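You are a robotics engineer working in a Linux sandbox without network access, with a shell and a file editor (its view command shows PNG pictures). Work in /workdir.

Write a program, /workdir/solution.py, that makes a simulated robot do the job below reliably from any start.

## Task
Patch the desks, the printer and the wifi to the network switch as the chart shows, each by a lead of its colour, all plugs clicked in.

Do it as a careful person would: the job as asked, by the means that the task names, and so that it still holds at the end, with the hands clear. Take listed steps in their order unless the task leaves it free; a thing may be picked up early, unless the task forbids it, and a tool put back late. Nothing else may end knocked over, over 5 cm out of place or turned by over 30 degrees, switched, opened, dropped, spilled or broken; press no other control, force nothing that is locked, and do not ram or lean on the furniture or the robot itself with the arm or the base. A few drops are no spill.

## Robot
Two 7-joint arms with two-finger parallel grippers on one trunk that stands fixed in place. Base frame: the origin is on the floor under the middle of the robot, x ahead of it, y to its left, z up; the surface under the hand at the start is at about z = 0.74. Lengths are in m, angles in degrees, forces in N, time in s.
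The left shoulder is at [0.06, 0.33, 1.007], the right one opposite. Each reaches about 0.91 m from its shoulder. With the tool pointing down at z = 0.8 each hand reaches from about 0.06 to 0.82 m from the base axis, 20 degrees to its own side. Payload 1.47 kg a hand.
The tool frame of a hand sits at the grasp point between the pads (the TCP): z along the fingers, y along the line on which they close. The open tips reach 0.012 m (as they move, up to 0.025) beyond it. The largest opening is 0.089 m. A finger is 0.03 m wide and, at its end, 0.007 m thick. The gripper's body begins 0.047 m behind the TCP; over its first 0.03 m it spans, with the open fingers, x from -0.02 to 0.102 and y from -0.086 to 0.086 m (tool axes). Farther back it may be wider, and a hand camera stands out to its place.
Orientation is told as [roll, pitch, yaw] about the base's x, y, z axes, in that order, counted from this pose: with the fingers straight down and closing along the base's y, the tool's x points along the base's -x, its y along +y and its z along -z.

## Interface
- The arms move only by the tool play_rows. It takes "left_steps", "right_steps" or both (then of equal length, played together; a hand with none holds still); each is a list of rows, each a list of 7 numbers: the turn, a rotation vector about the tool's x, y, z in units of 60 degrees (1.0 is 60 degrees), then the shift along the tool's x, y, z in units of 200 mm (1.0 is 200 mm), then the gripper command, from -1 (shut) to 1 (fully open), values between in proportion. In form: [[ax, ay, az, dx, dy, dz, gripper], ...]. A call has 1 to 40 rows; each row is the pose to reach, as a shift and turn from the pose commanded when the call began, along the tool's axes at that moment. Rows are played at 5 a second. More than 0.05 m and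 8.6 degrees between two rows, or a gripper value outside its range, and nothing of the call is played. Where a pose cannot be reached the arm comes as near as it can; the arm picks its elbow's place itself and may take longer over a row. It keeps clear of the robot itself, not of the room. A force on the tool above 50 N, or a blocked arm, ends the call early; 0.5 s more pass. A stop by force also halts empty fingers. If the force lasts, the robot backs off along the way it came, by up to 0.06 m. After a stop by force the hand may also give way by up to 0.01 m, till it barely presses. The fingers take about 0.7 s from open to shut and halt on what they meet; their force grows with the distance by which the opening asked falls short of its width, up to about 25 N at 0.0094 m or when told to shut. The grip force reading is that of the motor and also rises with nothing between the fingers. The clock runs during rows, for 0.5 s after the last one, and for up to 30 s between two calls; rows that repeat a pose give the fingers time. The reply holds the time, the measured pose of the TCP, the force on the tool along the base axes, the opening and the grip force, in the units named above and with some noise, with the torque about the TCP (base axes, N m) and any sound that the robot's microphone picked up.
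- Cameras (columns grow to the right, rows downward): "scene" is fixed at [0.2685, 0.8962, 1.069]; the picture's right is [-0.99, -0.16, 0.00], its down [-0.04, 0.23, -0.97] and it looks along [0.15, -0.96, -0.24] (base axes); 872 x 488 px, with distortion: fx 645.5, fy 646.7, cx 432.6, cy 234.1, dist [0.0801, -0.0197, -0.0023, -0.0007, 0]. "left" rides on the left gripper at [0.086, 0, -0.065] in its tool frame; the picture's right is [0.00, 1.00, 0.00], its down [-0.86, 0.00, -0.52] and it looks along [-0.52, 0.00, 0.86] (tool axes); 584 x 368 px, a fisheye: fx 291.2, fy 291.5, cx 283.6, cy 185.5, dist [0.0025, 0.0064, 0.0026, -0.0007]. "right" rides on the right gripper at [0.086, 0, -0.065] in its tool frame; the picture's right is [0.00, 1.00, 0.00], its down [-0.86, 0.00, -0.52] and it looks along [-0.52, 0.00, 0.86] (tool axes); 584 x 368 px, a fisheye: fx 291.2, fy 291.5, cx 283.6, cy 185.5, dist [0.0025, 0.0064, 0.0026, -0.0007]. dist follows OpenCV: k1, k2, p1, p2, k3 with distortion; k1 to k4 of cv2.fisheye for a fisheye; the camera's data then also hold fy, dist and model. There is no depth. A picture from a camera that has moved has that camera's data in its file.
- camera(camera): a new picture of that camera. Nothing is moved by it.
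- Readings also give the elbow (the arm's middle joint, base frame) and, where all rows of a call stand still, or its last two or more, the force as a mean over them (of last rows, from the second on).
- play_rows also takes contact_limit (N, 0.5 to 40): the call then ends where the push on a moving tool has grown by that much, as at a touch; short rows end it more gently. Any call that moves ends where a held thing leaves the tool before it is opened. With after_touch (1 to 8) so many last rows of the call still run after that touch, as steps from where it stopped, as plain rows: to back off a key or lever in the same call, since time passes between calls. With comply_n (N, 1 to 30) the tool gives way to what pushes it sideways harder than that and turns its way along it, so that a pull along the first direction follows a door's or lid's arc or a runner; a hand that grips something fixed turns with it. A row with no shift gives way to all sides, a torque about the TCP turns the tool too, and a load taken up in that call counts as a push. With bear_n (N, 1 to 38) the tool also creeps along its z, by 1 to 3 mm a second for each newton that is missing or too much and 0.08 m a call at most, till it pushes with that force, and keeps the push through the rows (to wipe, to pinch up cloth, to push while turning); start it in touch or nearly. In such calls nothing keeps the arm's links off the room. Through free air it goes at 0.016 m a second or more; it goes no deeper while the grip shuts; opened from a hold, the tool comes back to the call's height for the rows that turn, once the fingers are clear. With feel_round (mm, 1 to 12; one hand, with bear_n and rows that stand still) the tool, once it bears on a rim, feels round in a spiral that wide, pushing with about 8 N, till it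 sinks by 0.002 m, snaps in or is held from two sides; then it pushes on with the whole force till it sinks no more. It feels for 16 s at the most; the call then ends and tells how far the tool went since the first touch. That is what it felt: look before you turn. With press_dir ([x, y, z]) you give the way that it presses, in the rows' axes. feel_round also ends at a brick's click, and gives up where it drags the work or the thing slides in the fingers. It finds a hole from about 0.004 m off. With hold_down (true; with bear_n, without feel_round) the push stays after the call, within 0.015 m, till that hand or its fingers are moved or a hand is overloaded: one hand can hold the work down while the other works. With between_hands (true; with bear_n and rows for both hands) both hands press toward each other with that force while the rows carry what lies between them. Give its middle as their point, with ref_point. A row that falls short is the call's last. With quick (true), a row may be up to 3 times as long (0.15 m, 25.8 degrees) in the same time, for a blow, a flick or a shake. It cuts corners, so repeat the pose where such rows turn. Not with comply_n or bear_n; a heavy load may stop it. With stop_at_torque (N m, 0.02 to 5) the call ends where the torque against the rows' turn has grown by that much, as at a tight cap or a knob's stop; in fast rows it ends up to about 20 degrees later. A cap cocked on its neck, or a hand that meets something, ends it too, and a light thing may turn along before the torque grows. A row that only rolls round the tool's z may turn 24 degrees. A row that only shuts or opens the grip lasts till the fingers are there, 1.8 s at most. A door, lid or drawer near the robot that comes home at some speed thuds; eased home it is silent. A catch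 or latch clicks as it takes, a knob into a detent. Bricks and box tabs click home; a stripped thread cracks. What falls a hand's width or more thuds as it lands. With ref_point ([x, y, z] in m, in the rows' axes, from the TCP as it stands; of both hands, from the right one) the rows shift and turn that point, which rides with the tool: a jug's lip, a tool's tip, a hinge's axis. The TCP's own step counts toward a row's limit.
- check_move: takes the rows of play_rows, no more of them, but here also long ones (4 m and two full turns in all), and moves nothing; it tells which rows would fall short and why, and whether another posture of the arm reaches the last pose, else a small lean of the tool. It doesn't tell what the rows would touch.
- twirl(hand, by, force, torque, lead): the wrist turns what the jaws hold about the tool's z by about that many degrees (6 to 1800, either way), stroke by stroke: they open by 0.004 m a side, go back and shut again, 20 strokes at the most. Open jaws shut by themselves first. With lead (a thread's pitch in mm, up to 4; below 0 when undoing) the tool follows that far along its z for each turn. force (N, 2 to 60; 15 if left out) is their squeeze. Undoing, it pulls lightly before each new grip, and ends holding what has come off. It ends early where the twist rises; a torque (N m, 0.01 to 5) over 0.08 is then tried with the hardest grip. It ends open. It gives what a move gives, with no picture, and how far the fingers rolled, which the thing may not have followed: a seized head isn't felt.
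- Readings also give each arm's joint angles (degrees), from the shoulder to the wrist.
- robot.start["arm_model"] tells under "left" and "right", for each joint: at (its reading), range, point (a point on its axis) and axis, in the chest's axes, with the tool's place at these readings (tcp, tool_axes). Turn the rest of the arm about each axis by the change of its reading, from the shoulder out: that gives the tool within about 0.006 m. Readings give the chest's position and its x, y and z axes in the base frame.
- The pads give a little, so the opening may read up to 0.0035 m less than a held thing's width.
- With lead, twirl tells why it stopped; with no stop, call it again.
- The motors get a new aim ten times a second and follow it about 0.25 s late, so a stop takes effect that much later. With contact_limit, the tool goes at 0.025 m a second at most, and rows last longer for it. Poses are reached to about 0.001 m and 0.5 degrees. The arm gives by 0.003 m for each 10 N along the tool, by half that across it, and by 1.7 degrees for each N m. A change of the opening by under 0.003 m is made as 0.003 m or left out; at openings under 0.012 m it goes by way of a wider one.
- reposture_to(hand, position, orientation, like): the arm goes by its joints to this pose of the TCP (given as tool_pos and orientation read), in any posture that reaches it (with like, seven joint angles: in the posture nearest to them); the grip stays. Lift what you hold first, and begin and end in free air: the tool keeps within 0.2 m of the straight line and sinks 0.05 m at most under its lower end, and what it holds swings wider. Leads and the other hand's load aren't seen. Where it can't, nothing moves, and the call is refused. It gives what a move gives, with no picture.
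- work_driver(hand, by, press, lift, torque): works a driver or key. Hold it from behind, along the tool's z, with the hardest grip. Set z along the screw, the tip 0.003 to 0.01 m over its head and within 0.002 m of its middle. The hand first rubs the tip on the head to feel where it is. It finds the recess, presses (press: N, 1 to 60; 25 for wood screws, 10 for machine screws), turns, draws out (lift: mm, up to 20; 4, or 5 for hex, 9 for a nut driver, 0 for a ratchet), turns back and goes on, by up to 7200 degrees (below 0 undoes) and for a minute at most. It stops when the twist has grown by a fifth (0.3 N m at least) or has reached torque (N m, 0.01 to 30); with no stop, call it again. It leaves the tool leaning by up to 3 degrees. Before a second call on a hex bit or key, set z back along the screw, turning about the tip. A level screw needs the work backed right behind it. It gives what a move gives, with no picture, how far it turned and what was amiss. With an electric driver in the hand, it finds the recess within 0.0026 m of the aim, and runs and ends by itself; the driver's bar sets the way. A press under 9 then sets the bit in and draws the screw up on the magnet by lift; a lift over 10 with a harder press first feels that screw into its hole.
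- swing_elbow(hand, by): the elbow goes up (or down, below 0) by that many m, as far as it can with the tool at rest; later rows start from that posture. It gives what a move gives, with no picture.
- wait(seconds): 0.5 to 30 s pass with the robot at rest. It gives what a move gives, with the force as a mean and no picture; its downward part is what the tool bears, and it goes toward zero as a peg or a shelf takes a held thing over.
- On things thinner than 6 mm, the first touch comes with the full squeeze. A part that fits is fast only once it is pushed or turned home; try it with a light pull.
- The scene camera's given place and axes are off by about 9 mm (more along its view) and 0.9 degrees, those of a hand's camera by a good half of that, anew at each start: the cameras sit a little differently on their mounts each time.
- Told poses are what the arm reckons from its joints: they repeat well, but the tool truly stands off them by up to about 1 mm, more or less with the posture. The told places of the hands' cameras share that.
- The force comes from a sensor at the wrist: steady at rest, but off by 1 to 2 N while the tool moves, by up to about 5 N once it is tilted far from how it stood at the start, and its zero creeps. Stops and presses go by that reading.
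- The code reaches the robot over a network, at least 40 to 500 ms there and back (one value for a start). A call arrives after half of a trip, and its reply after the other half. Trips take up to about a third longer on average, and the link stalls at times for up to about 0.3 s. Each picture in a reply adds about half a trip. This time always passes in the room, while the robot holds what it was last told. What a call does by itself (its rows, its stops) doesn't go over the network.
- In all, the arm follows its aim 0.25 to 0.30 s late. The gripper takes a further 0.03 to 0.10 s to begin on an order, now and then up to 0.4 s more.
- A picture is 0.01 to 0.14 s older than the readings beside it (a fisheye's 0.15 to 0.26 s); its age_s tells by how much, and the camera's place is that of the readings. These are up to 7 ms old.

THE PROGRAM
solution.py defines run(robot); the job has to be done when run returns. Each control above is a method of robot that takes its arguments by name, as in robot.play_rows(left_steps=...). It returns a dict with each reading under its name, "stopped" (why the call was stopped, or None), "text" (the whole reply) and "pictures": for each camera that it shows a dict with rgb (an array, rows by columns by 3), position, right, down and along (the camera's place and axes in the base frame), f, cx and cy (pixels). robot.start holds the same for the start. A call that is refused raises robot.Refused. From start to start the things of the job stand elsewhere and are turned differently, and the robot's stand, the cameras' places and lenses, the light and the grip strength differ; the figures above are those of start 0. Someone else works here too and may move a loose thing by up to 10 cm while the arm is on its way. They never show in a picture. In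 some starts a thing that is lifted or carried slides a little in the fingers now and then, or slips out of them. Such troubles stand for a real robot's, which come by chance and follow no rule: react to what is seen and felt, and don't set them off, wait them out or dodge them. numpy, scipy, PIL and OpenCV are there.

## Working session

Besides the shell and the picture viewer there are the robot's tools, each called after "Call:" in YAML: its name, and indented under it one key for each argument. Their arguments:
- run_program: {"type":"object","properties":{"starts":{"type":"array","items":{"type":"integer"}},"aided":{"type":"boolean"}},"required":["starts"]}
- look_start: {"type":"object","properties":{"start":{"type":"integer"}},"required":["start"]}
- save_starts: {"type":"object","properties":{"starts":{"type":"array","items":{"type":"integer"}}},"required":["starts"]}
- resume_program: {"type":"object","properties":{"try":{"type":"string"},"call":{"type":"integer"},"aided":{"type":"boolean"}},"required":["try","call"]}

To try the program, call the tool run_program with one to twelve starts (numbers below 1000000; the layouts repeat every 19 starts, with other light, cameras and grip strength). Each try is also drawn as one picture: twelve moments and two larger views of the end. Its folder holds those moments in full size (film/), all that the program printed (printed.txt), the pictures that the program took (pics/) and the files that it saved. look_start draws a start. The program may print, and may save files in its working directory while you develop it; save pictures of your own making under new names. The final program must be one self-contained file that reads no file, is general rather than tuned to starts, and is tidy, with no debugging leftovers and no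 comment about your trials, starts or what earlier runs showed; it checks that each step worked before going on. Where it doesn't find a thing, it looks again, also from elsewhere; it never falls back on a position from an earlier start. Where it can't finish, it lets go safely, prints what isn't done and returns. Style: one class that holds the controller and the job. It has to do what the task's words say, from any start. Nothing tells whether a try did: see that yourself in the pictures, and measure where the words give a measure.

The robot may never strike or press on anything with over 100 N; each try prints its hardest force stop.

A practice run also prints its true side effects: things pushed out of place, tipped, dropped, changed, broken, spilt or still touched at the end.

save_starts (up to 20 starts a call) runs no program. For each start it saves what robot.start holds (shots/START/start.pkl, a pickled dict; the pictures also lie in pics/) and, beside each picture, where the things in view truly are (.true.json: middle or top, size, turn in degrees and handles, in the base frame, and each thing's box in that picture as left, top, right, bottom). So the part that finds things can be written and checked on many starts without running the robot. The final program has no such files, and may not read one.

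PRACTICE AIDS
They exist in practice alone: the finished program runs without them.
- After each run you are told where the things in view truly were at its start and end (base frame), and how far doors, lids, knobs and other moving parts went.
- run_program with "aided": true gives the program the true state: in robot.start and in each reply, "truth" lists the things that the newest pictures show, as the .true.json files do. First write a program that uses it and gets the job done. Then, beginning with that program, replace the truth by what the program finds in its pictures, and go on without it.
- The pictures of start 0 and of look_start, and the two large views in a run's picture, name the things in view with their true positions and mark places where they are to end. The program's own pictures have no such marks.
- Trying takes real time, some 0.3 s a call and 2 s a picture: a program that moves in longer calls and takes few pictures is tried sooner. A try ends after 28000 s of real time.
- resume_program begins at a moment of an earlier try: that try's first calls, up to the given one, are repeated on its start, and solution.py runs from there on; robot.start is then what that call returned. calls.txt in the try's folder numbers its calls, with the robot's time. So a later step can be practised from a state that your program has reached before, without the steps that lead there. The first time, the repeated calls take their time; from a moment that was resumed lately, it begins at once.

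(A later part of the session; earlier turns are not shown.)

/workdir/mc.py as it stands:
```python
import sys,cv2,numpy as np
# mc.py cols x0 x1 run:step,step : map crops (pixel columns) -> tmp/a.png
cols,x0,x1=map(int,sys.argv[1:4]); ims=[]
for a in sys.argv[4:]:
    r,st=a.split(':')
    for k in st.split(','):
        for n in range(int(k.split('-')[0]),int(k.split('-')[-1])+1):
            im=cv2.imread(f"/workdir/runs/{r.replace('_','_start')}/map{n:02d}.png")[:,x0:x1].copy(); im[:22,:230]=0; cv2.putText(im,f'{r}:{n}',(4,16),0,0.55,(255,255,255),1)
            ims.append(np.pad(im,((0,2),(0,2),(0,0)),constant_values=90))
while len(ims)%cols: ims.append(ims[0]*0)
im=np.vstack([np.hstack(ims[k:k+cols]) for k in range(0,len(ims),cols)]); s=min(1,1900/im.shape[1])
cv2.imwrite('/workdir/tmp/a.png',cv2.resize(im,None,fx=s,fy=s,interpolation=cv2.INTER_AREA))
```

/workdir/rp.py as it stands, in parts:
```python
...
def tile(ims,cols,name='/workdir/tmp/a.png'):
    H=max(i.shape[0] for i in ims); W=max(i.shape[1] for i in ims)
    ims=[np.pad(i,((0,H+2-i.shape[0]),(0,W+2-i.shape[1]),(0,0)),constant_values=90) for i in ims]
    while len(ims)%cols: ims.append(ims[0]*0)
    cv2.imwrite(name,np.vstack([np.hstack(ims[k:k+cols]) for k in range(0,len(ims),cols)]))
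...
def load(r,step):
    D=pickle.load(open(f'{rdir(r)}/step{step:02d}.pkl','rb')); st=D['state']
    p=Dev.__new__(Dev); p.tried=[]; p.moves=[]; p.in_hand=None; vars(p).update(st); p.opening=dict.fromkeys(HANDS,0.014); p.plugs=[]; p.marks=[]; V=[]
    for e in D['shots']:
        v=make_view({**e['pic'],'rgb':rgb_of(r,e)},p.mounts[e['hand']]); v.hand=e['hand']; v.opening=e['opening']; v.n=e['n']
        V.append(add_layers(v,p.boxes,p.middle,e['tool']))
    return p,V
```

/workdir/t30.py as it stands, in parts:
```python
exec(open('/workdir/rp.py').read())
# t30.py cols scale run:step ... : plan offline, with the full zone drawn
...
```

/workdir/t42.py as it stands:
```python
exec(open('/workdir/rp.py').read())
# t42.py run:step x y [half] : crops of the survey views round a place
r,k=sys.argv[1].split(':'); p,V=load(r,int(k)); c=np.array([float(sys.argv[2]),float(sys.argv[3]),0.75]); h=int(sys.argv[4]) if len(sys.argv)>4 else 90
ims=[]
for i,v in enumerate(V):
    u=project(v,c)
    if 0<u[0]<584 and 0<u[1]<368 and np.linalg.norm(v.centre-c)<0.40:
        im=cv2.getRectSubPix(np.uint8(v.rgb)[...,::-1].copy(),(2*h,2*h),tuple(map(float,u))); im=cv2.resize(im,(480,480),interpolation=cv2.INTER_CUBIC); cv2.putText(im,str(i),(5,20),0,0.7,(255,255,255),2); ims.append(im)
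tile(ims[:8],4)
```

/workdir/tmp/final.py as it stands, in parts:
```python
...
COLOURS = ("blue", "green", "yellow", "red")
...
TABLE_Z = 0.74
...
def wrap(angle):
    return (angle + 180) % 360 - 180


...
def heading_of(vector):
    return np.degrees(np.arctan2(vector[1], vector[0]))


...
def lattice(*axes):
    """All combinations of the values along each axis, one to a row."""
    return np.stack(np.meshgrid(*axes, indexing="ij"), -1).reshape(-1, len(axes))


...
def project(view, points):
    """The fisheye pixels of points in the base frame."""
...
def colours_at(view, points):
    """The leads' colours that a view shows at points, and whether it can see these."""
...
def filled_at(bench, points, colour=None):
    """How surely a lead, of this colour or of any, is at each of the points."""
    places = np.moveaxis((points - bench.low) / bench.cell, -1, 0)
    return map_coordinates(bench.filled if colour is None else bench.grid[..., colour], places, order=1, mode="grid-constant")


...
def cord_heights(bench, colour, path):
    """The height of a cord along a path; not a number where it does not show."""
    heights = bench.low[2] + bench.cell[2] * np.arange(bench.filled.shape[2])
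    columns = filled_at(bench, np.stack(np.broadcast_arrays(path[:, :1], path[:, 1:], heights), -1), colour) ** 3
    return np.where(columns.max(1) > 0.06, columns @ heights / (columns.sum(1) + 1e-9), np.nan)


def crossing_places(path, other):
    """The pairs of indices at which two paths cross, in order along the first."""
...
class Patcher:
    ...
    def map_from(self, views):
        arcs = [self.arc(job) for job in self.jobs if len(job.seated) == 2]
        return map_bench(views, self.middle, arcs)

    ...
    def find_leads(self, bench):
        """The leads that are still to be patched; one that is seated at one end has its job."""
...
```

View /workdir/tmp/a.png

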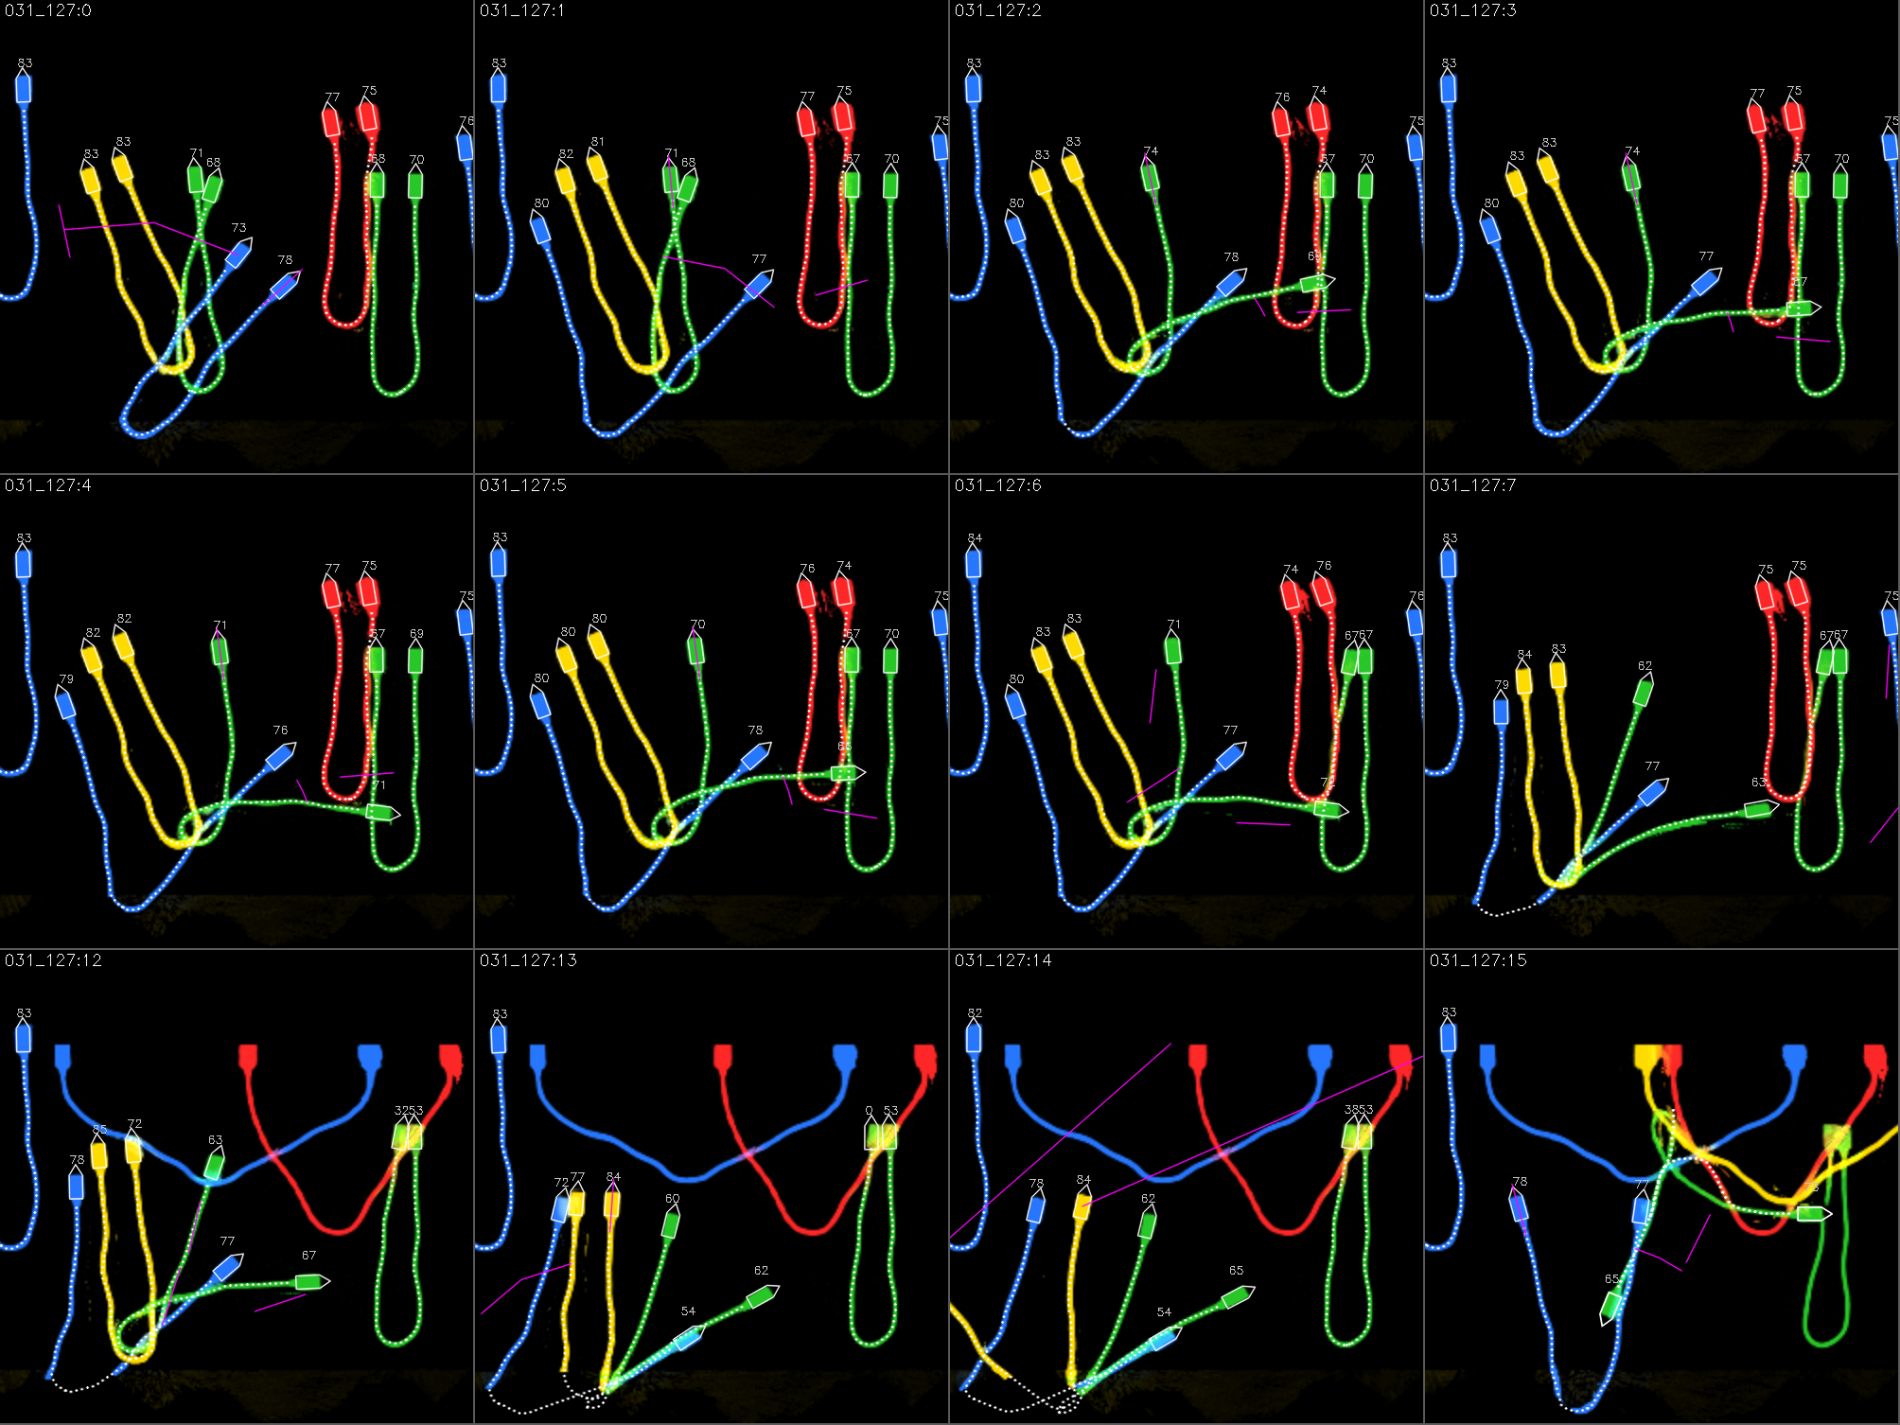

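```bash
cd /workdir && grep -E "^== step|  under|lead (green|blue)" runs/031_start127/out.txt | awk '/== step 8 /{exit} {print}' | grep -vE "lead .*(-0\.(1|2|0)[0-9]* 0.7|0\.36)" | cut -c1-210
```

```text
== step 0 call 21 t=22.5 real=31 cpu=3 seated=0
  under b0.22/g:11o22,19o56,55u44,64o32 WOVEN b0.22/y:17o51,26o37 y0.17/g:42o48,54u59 WOVEN
  lead blue cost=-0.21 pickup=0.41 job=False sure=True l:[0.4770 0.0974 0.7468 0.0 3.9 -39.0]/0.73 r:[0.4438 0.0491 0.7468 0.0 2.2 -47.8]/0.78
  lead green cost=2.62 pickup=None job=False sure=True l:[0.5561 0.1422 0.7458 0.0 0.1 5.5]/0.71 r:[0.5462 0.1248 0.7482 0.0 3.2 -18.1]/0.68
== step 1 call 54 t=92.0 real=155 cpu=18 seated=0
  under b0.22/g:56u45,65o32 WOVEN y0.15/g:41o48,55u60 WOVEN
  lead blue cost=-1.28 pickup=0.1 job=False sure=True l:[0.5029 0.2797 0.7468 0.0 0.3 19.5]/0.80 r:[0.4445 0.0501 0.7464 0.0 2.7 -45.1]/0.77
  lead green cost=2.62 pickup=None job=False sure=True l:[0.5561 0.1421 0.7459 0.0 -1.0 5.4]/0.71 r:[0.5468 0.1244 0.7470 0.0 5.3 -19.7]/0.68
== step 2 call 86 t=161.6 real=276 cpu=35 seated=0
  under b0.21/g:58u39,58u40,58u41,65o31,73u60 WOVEN g0.14/g:83o19 g0.14/r:74o32,82o50 y0.15/g:41o43,48u50 WOVEN
  lead blue cost=2.62 pickup=None job=False sure=True l:[0.5030 0.2798 0.7467 0.0 1.1 19.6]/0.80 r:[0.4468 0.0529 0.7465 0.0 2.8 -48.2]/0.78
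== step 3 call 118 t=223.6 real=369 cpu=49 seated=0
  under b0.21/g:58u39,66o31,70u56 WOVEN g0.16/g:80o24 g0.16/r:72o36,78o45 y0.16/g:43o40,49u48 WOVEN
  lead blue cost=2.74 pickup=0.12 job=False sure=True l:[0.5031 0.2799 0.7471 0.0 0.7 20.2]/0.80 r:[0.4478 0.0532 0.7465 0.0 2.7 -49.5]/0.77
== step 4 call 149 t=282.6 real=445 cpu=62 seated=0
  under b0.22/g:59u40,66o30,69u54 WOVEN b0.22/y:59u42,60u44 g0.14/g:79o29 g0.14/y:40u42,47o48 WOVEN
  lead blue cost=9.72 pickup=0.1 job=False sure=True l:[0.5026 0.2798 0.7474 0.0 1.2 19.5]/0.79 r:[0.4481 0.0538 0.7468 0.0 4.4 -49.1]/0.76
== step 5 call 180 t=342.1 real=523 cpu=74 seated=0
  under b0.21/g:58u39,67o30,72u59 WOVEN b0.21/y:59u43,60u44 g0.16/g:82o22 g0.16/r:73o34,81o48 y0.16/g:41o40,49u49 WOVEN
  lead blue cost=9.62 pickup=None job=False sure=True l:[0.5028 0.2797 0.7471 0.0 0.2 19.7]/0.80 r:[0.4483 0.0535 0.7463 0.0 2.0 -49.0]/0.78
== step 6 call 210 t=401.6 real=606 cpu=87 seated=0
  under b0.20/g:58u39,67o30,69u56 WOVEN b0.20/y:59u43,60u44 g0.16/g:81o28 g0.16/y:40u40,49o48 WOVEN r-0.02/g:45o25,54o15
  lead blue cost=13.78 pickup=0.16 job=False sure=True l:[0.5028 0.2796 0.7471 0.0 0.4 20.0]/0.80 r:[0.4483 0.0533 0.7467 0.0 2.8 -48.4]/0.77
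== step 7 call 242 t=462.6 real=690 cpu=100 seated=0
  under b0.28/g:59o34 b0.28/y:54u40,60u47 y0.20/g:43u38,43u39,44u40,48o33 WOVEN r-0.04/g:43o26,51o18
  lead blue cost=3.76 pickup=0.14 job=False sure=True l:[0.4961 0.2686 0.7465 0.0 -0.4 0.8]/0.79 r:[0.4101 0.1093 0.7464 0.0 2.4 -49.3]/0.77
```

```bash
cd /workdir; for r in 030_108 028_89 027_70 026_51; do python3 sm.py $r | sed -E 's/\([^)]*\)//g; s/w[0-9.]+//g; s/[lr]k-?[0-9]+>c[-0-9.]+//; s/ s[0-9]+//; s/ (fp|L|R|LF|RF) / /g; s/ +/ /g' | tr '\n' '|'; echo; done; python3 mc.py 4 150 650 031_127:26,27,29,35 030_108:1,2,3,4 028_89:0,1,2,3
```

```text
##### 030_108|0 unweavelB |1 unweaverG |2 drawB |3 PATCHB2 L ok ok|4 unweaverG |5 unweaverG |6 swinglG |7 PATCHG4 R ok ok|8 swingrB |9 unweaverY |10 swingrY |11 unweaverY |12 miss:g drawY |13 miss:g swingrY |14 miss:g PATCHY6 R ok ok|15 miss:g drawB |16 miss:g swingrB |17 PATCHB0 R ok NOpush_home x18 NOinsert LAY_ASIDE|18 PATCHB0 ok|19 swinglB |20 drawG |21 miss:g swinglG |22 PATCHG5 L ok ok|23 miss:g drawG |24 swinglG |25 swingrG |26 PATCHG3 R ok ok|27 miss:r drawR |28 PATCHR7 L ok ok|29 swinglB |30 drawB |31 swingrB |32 PATCHB1 R ok ok|33 NOadvance END steps=33 seated=16 t=2955.5 real=4256 cpu=400|
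##### 028_89|0 unweavelB |1 unweavelG |2 unweaverB |3 PATCHG4 R ok ok|4 drawB |5 PATCHB2 R ok ok|6 drawR |7 PATCHR7 R ok snag ok|8 swinglG |9 PATCHG5 R ok ok|10 PATCHB0 L ok ok|11 drawY |12 PATCHY6 L ok ok|13 PATCHG3 R ok ok|14 drawB |15 swingrB |16 PATCHB1 L ok ok|17 NOadvance END steps=17 seated=16 t=1874.5 real=2669 cpu=195|
##### 027_70|0 unweavelB |1 unweavelG |2 miss:y unweaverB |3 swingrY |4 swingrY |5 PATCHY6 NOpick LAY_ASIDE|6 PATCHY6 NOpick LAY_ASIDE|7 swingrY |8 swingrY |9 swingrY |10|
##### 026_51|0 PATCHG4 R ok ok|1 drawR |2 PATCHR7 R SLIP NOpresent LAY_ASIDE THUD|3 drawB |4 PATCHB0 R ok ok|5 swinglG |6 PATCHG3 R ok ok|7 drawB |8 PATCHB2 R x14 snag ok x17 ok|9 drawB |10 swingrB |11 PATCHB1 R ok ok|12 miss:y drawG |13 miss:y drawG |14 miss:y PATCHG5 L ok ok|15 miss:y drawY |16 swingrY |17 PATCHY6 R ok ok|18 NOadvance|19 NOadvance|20 NOadvance|21 NOadvance|22 NOadvance|23 NOadvance|24 END steps=24 seated=14 t=2245.9 real=4388 cpu=193|
```

View /workdir/tmp/a.png

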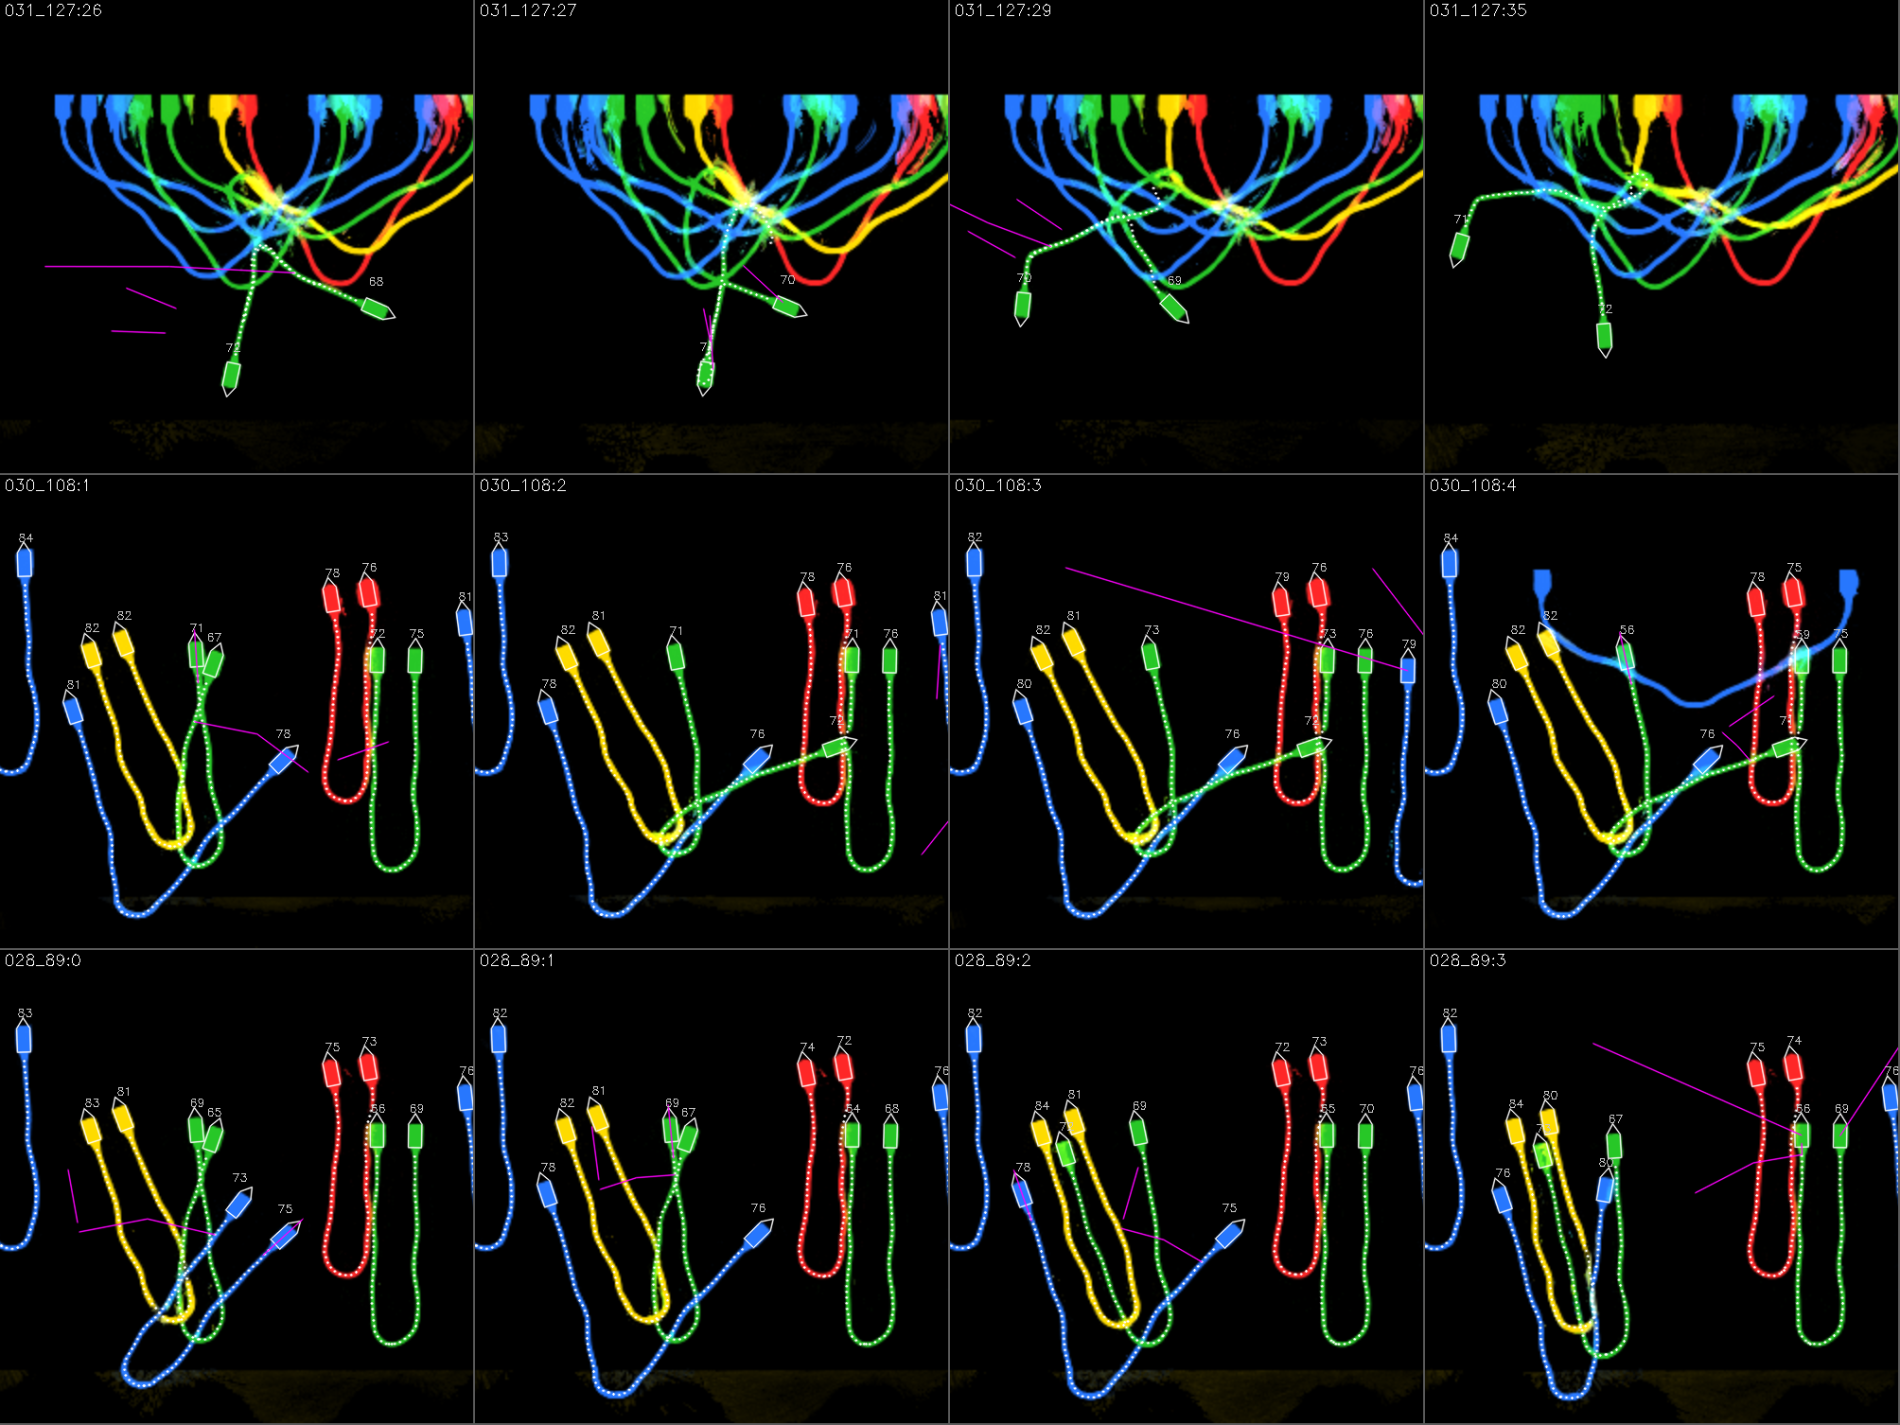

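```bash
cd /workdir && python3 mc.py 3 60 700 031_131:2,3,7,8,9,10,14,16,17
```

```text
(no output)
```

View /workdir/tmp/a.png

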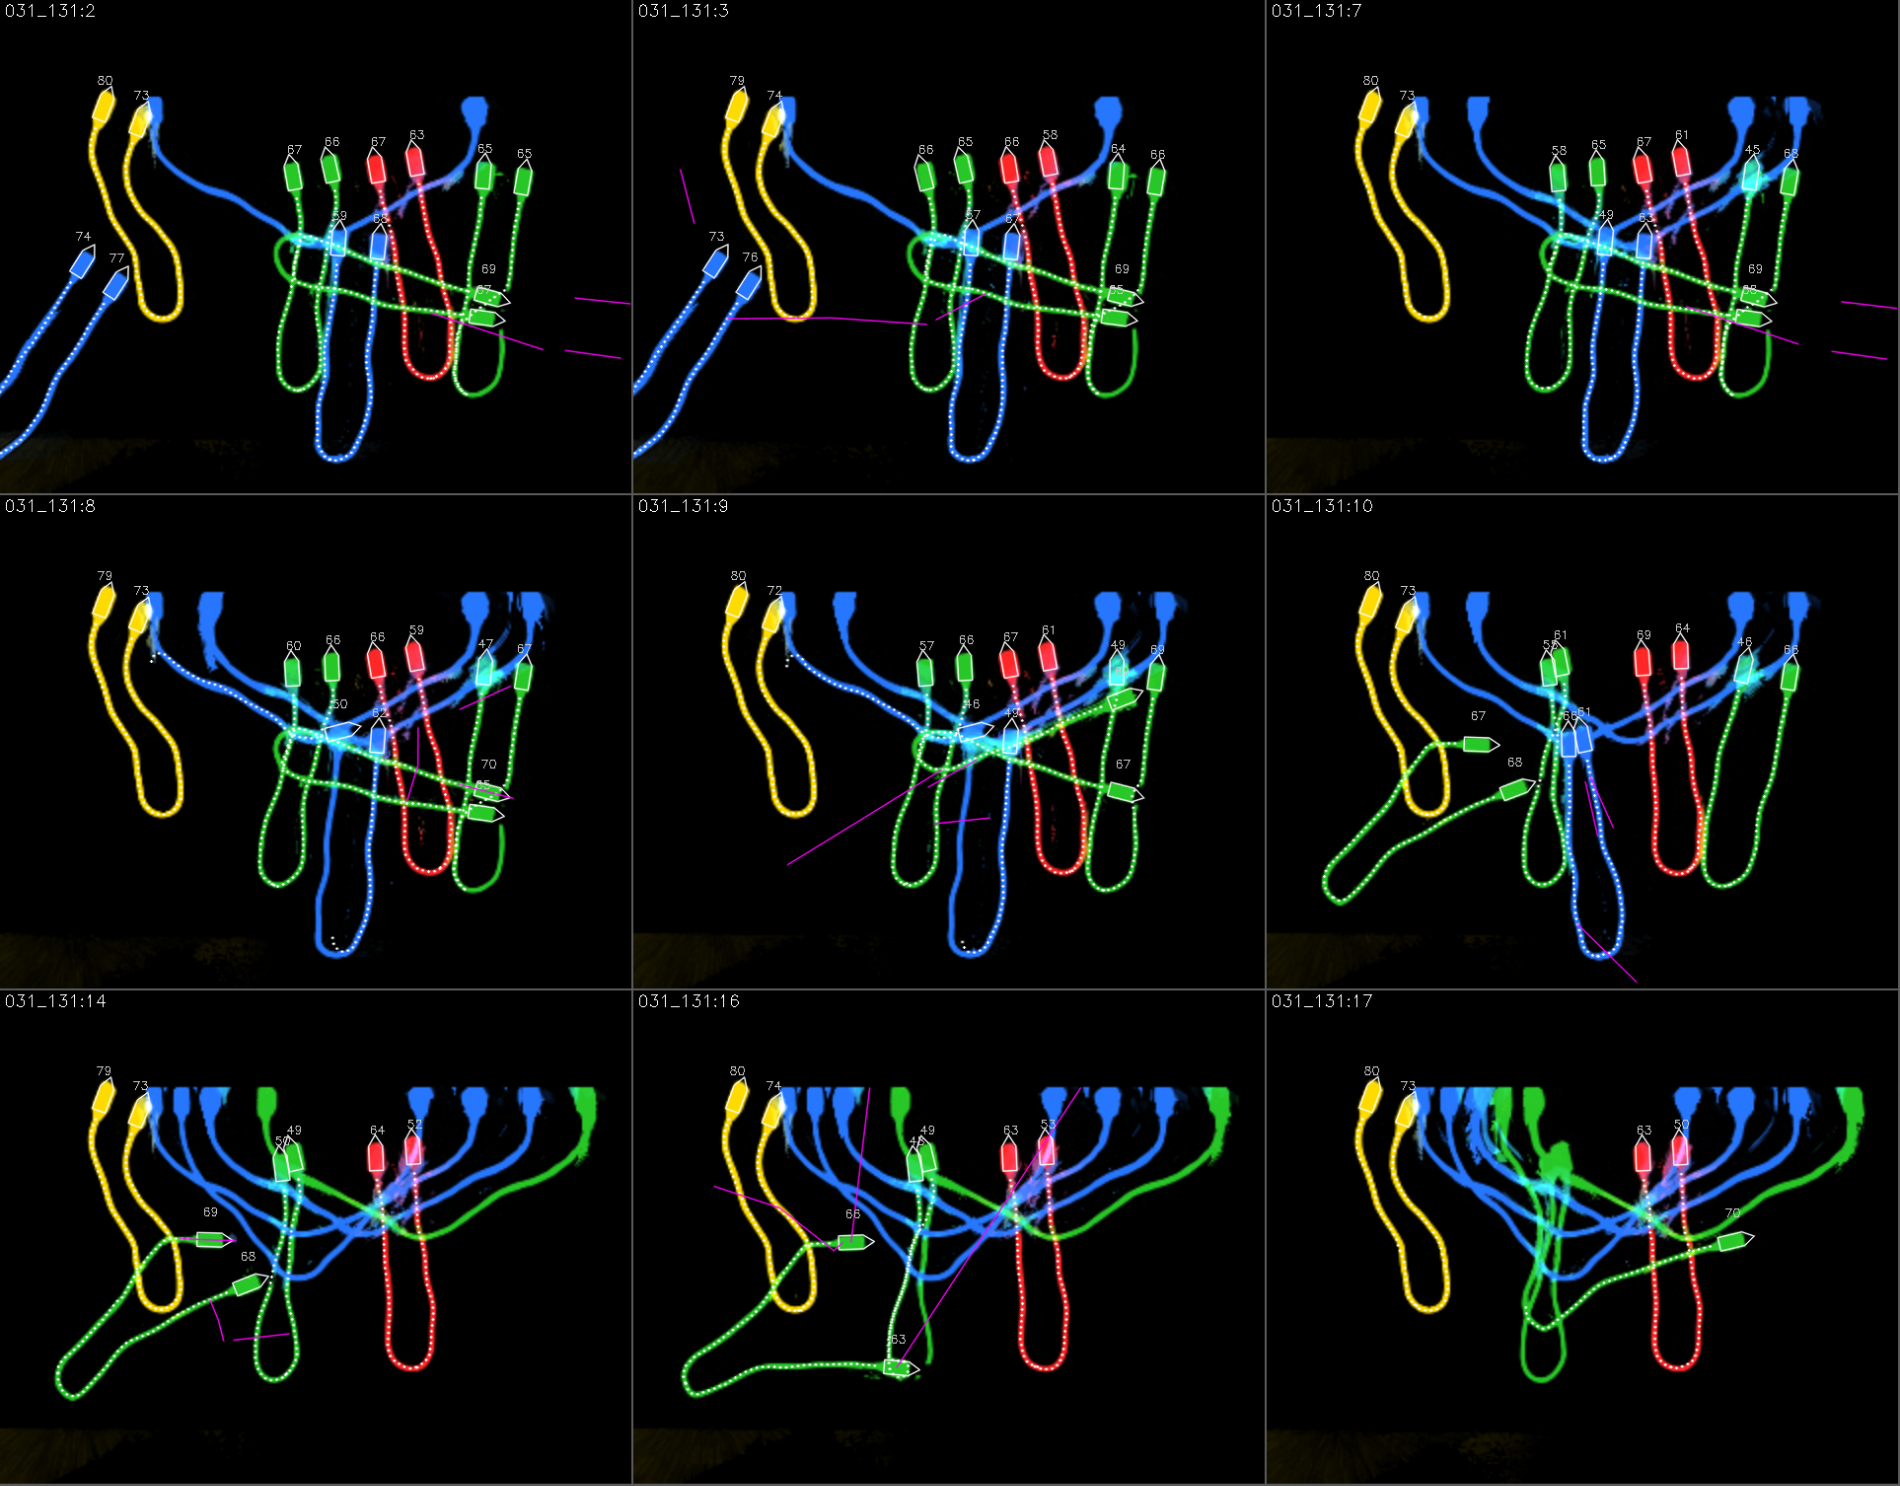

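```bash
cd /workdir && for r in 031_start131 030_start112; do grep -E "^== step|  under|lead (green|blue)" runs/$r/out.txt | awk '/== step 2 /{exit} {print}' | grep -E "step|under| -0\.[12][0-9]* 0.7" | cut -c1-200; done; python3 mc.py 4 520 900 031_131:0,1 030_112:0,1; cp tmp/a.png tmp/b.png; python3 t42.py 031_131:1 0.385 -0.13 50
```

```text
== step 0 call 21 t=22.9 real=30 cpu=3 seated=0
  under b-0.11/g:45u38,57o27 WOVEN
  lead blue cost=3.02 pickup=0.4 job=False sure=True l:[0.5836 -0.0923 0.7467 0.0 -5.3 1.5]/0.76 r:[0.5806 -0.1318 0.7462 0.0 -0.8 -2.4]/0.79
  lead green cost=6.00 pickup=None job=False sure=True l:[0.5777 -0.1920 0.7460 0.0 -1.0 -23.4]/0.70 r:[0.5712 -0.2251 0.7459 0.0 -0.2 -21.0]/0.68
== step 1 call 52 t=87.2 real=140 cpu=19 seated=0
  under
  lead blue cost=-6.74 pickup=0.64 job=False sure=True l:[0.5861 -0.0941 0.7463 0.0 -2.6 3.0]/0.76 r:[0.5639 -0.1950 0.7462 0.0 -0.5 -18.3]/0.78
  lead green cost=-4.00 pickup=None job=False sure=True l:[0.5882 -0.1633 0.7459 0.0 -1.1 -10.6]/0.69 r:[0.5712 -0.2250 0.7459 0.0 -0.5 -21.0]/0.68
== step 0 call 21 t=21.4 real=27 cpu=2 seated=0
  under b-0.12/g:46u38,57o26 WOVEN
  lead blue cost=2.98 pickup=0.37 job=False sure=True l:[0.5844 -0.0935 0.7464 0.0 -3.5 1.6]/0.73 r:[0.5814 -0.1328 0.7464 0.0 -3.1 -1.8]/0.76
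  lead green cost=6.00 pickup=None job=False sure=True l:[0.5787 -0.1930 0.7460 0.0 -1.8 -23.3]/0.67 r:[0.5720 -0.2262 0.7461 0.0 -2.2 -21.0]/0.65
== step 1 call 52 t=82.3 real=140 cpu=18 seated=0
  under b-0.11/g:46u39
  lead green cost=-7.38 pickup=None job=False sure=True l:[0.5797 -0.1932 0.7463 0.0 -2.3 -22.8]/0.69 r:[0.5689 -0.2314 0.7458 0.0 0.2 -22.4]/0.68
  lead blue cost=2.62 pickup=None job=False sure=True l:[0.5887 -0.0967 0.7462 0.0 -2.4 3.2]/0.72 r:[0.5611 -0.2109 0.7472 0.0 -2.1 -25.9]/0.80
```

View /workdir/tmp/b.png

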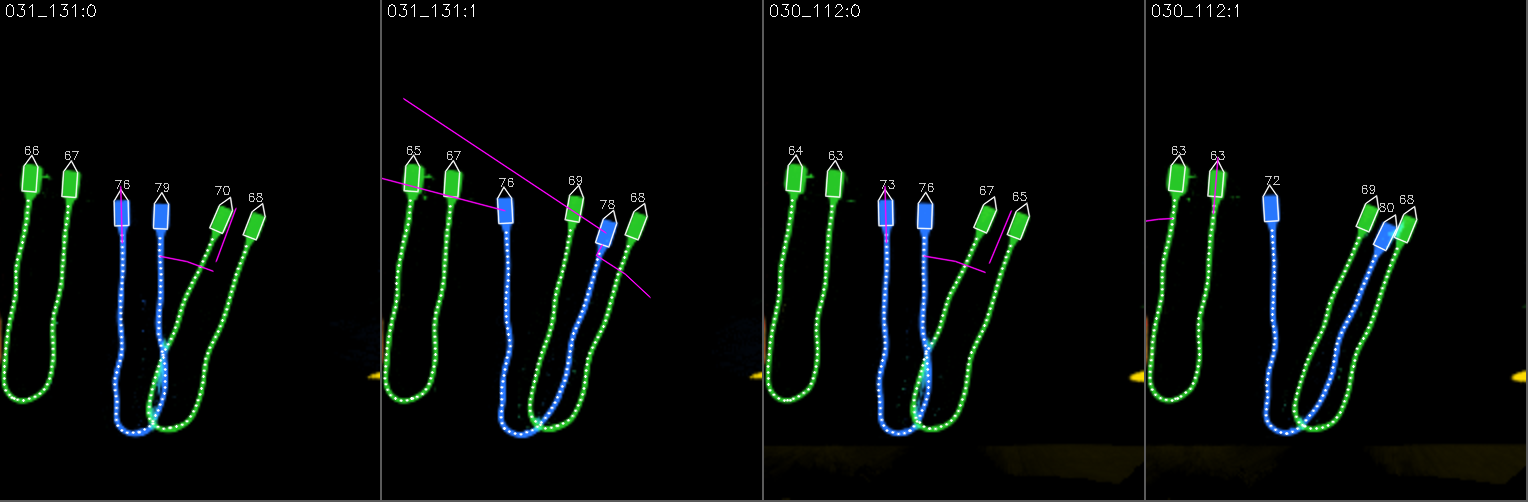

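View /workdir/tmp/a.png

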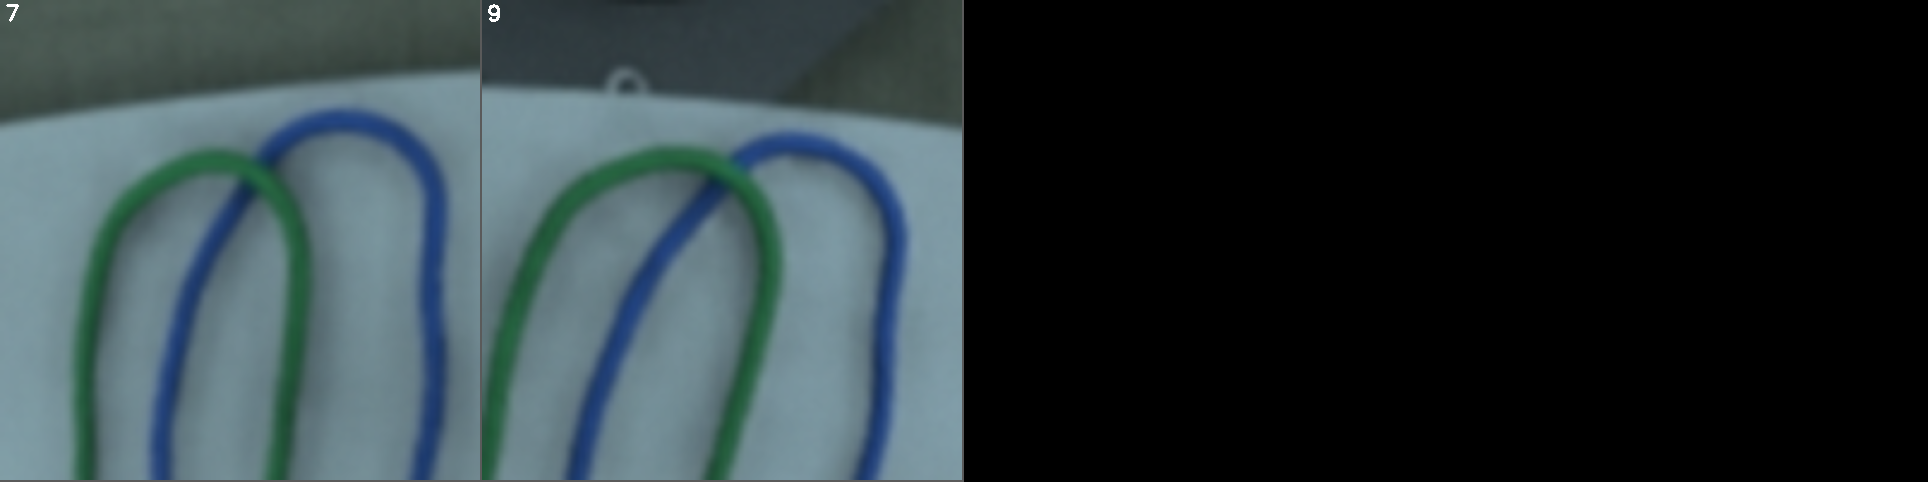

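```bash
cd /workdir && cat > t48.py <<'E'
exec(open('/workdir/rp.py').read())
import io
out=[]
for a in sys.argv[2:]:
    r,ks=a.split(':')
    for k in ks.split(','):
        try: p,V=load(r,int(k))
        except Exception as e: continue
        with contextlib.redirect_stdout(io.StringIO()): B=p.map_from(V[:10]); L=p.find_leads(B)
        for l,o in itertools.combinations(L,2):
            if l.colour==o.colour or not (l.sure and o.sure): continue
            for i,j in crossing_places(l.cord,o.cord):
                h=[np.nan_to_num(cord_heights(B,x.colour,x.cord[max(n-1,0):n+3]),nan=TABLE_Z).mean() for x,n in ((l,i),(o,j))]
                da,db=l.cord[i+1]-l.cord[i],o.cord[j+1]-o.cord[j]; t=np.linalg.solve(np.c_[da,-db],o.cord[j]-l.cord[i]); c=l.cord[i]+t[0]*da
                if c[0]<B.edge: continue
                ang=abs(wrap(2*(heading_of(da)-heading_of(db))))/2
                col=np.array([*c,TABLE_Z])+lattice([0],[0],[0.0025,0.0065,0.0105,0.0145])
                dom=[filled_at(B,col,x.colour).sum() for x in (l,o)]
                gap=[]
                for x,n in ((l,i),(o,j)):
                    seg=x.cord[max(n-1,0):n+3]; seg=np.vstack([np.linspace(u,v,4) for u,v in itertools.pairwise(seg)])
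                    pts=np.c_[seg,np.full(len(seg),TABLE_Z)][:,None]+lattice([0],[0],[0.0025,0.0065,0.0105,0.0145,0.0185])
                    gap.append(filled_at(B,pts,x.colour).max(1).min())
                q=np.array([*c,max(h)-0.002]); vs=sorted([v for v in V[:10] if colours_at(v,q[None])[1][0]],key=lambda v:np.linalg.norm(v.centre-q))
                if not vs: continue
                im=cv2.getRectSubPix(np.uint8(vs[0].rgb)[...,::-1].copy(),(56,56),tuple(map(float,project(vs[0],q))))
                out.append(dict(tag=f'{r[4:]}:{k}',c=COLOURS[l.colour][0]+COLOURS[o.colour][0],dh=(h[0]-h[1])*1000,dom=(dom[0]-dom[1])/(sum(dom)+.1),gap=gap[0]-gap[1],ang=ang,im=im))
pickle.dump(out,open(sys.argv[1],'wb'))
E
(timeout 570 python3 t48.py tmp/x1.pkl 031_131:0,1,2,7,10,14 031_127:0,1,2,4,6,7,12 031_114:0,1,3 031_124:0,2 031_117:0,2 031_118:0 031_119:0,2 031_122:0,2,4 031_126:0,2,4 031_128:0 031_130:0,2,4 & timeout 570 python3 t48.py tmp/x2.pkl 030_108:0,1,2,6,9,11 030_112:0,1,7 030_95:0,2 030_96:0,2 030_97:0,2 030_101:0,2 030_102:0,2 030_104:0,2 030_105:0 030_106:0,2 030_110:0,2 028_89:0,1,2,3; wait)
cat > t49.py <<'E'
exec(open('/workdir/rp.py').read())
X=sum([pickle.load(open(f'tmp/x{k}.pkl','rb')) for k in (1,2)],[])
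ag=[x for x in X if abs(x['dh'])>1.2 and x['dh']*x['dom']>0 and x['dh']*x['gap']>0]
print(len(X),len(ag),[np.percentile([abs(x[k]) for x in ag],[10,50,90]).round(2) for k in ('dh','dom','gap')])
ims=[]
for x in X:
    if any(x is y for y in ag): continue
    im=cv2.resize(x['im'],(196,196),interpolation=cv2.INTER_CUBIC); im=np.uint8(np.clip(im*(170/np.median(im)),0,255))
    cv2.putText(im,f"{x['tag']} {x['c']}",(2,14),0,0.5,(0,0,0),1); cv2.putText(im,f"h{x['dh']:.1f} d{x['dom']:.2f} g{x['gap']:.2f}",(2,190),0,0.5,(0,0,0),1); ims.append(im)
tile(ims[:45],9)
E
python3 t49.py
```

```text
272 259 [array([3.37, 5.32, 8.33]), array([0.51, 0.81, 0.96]), array([0.51, 0.77, 0.97])]
```

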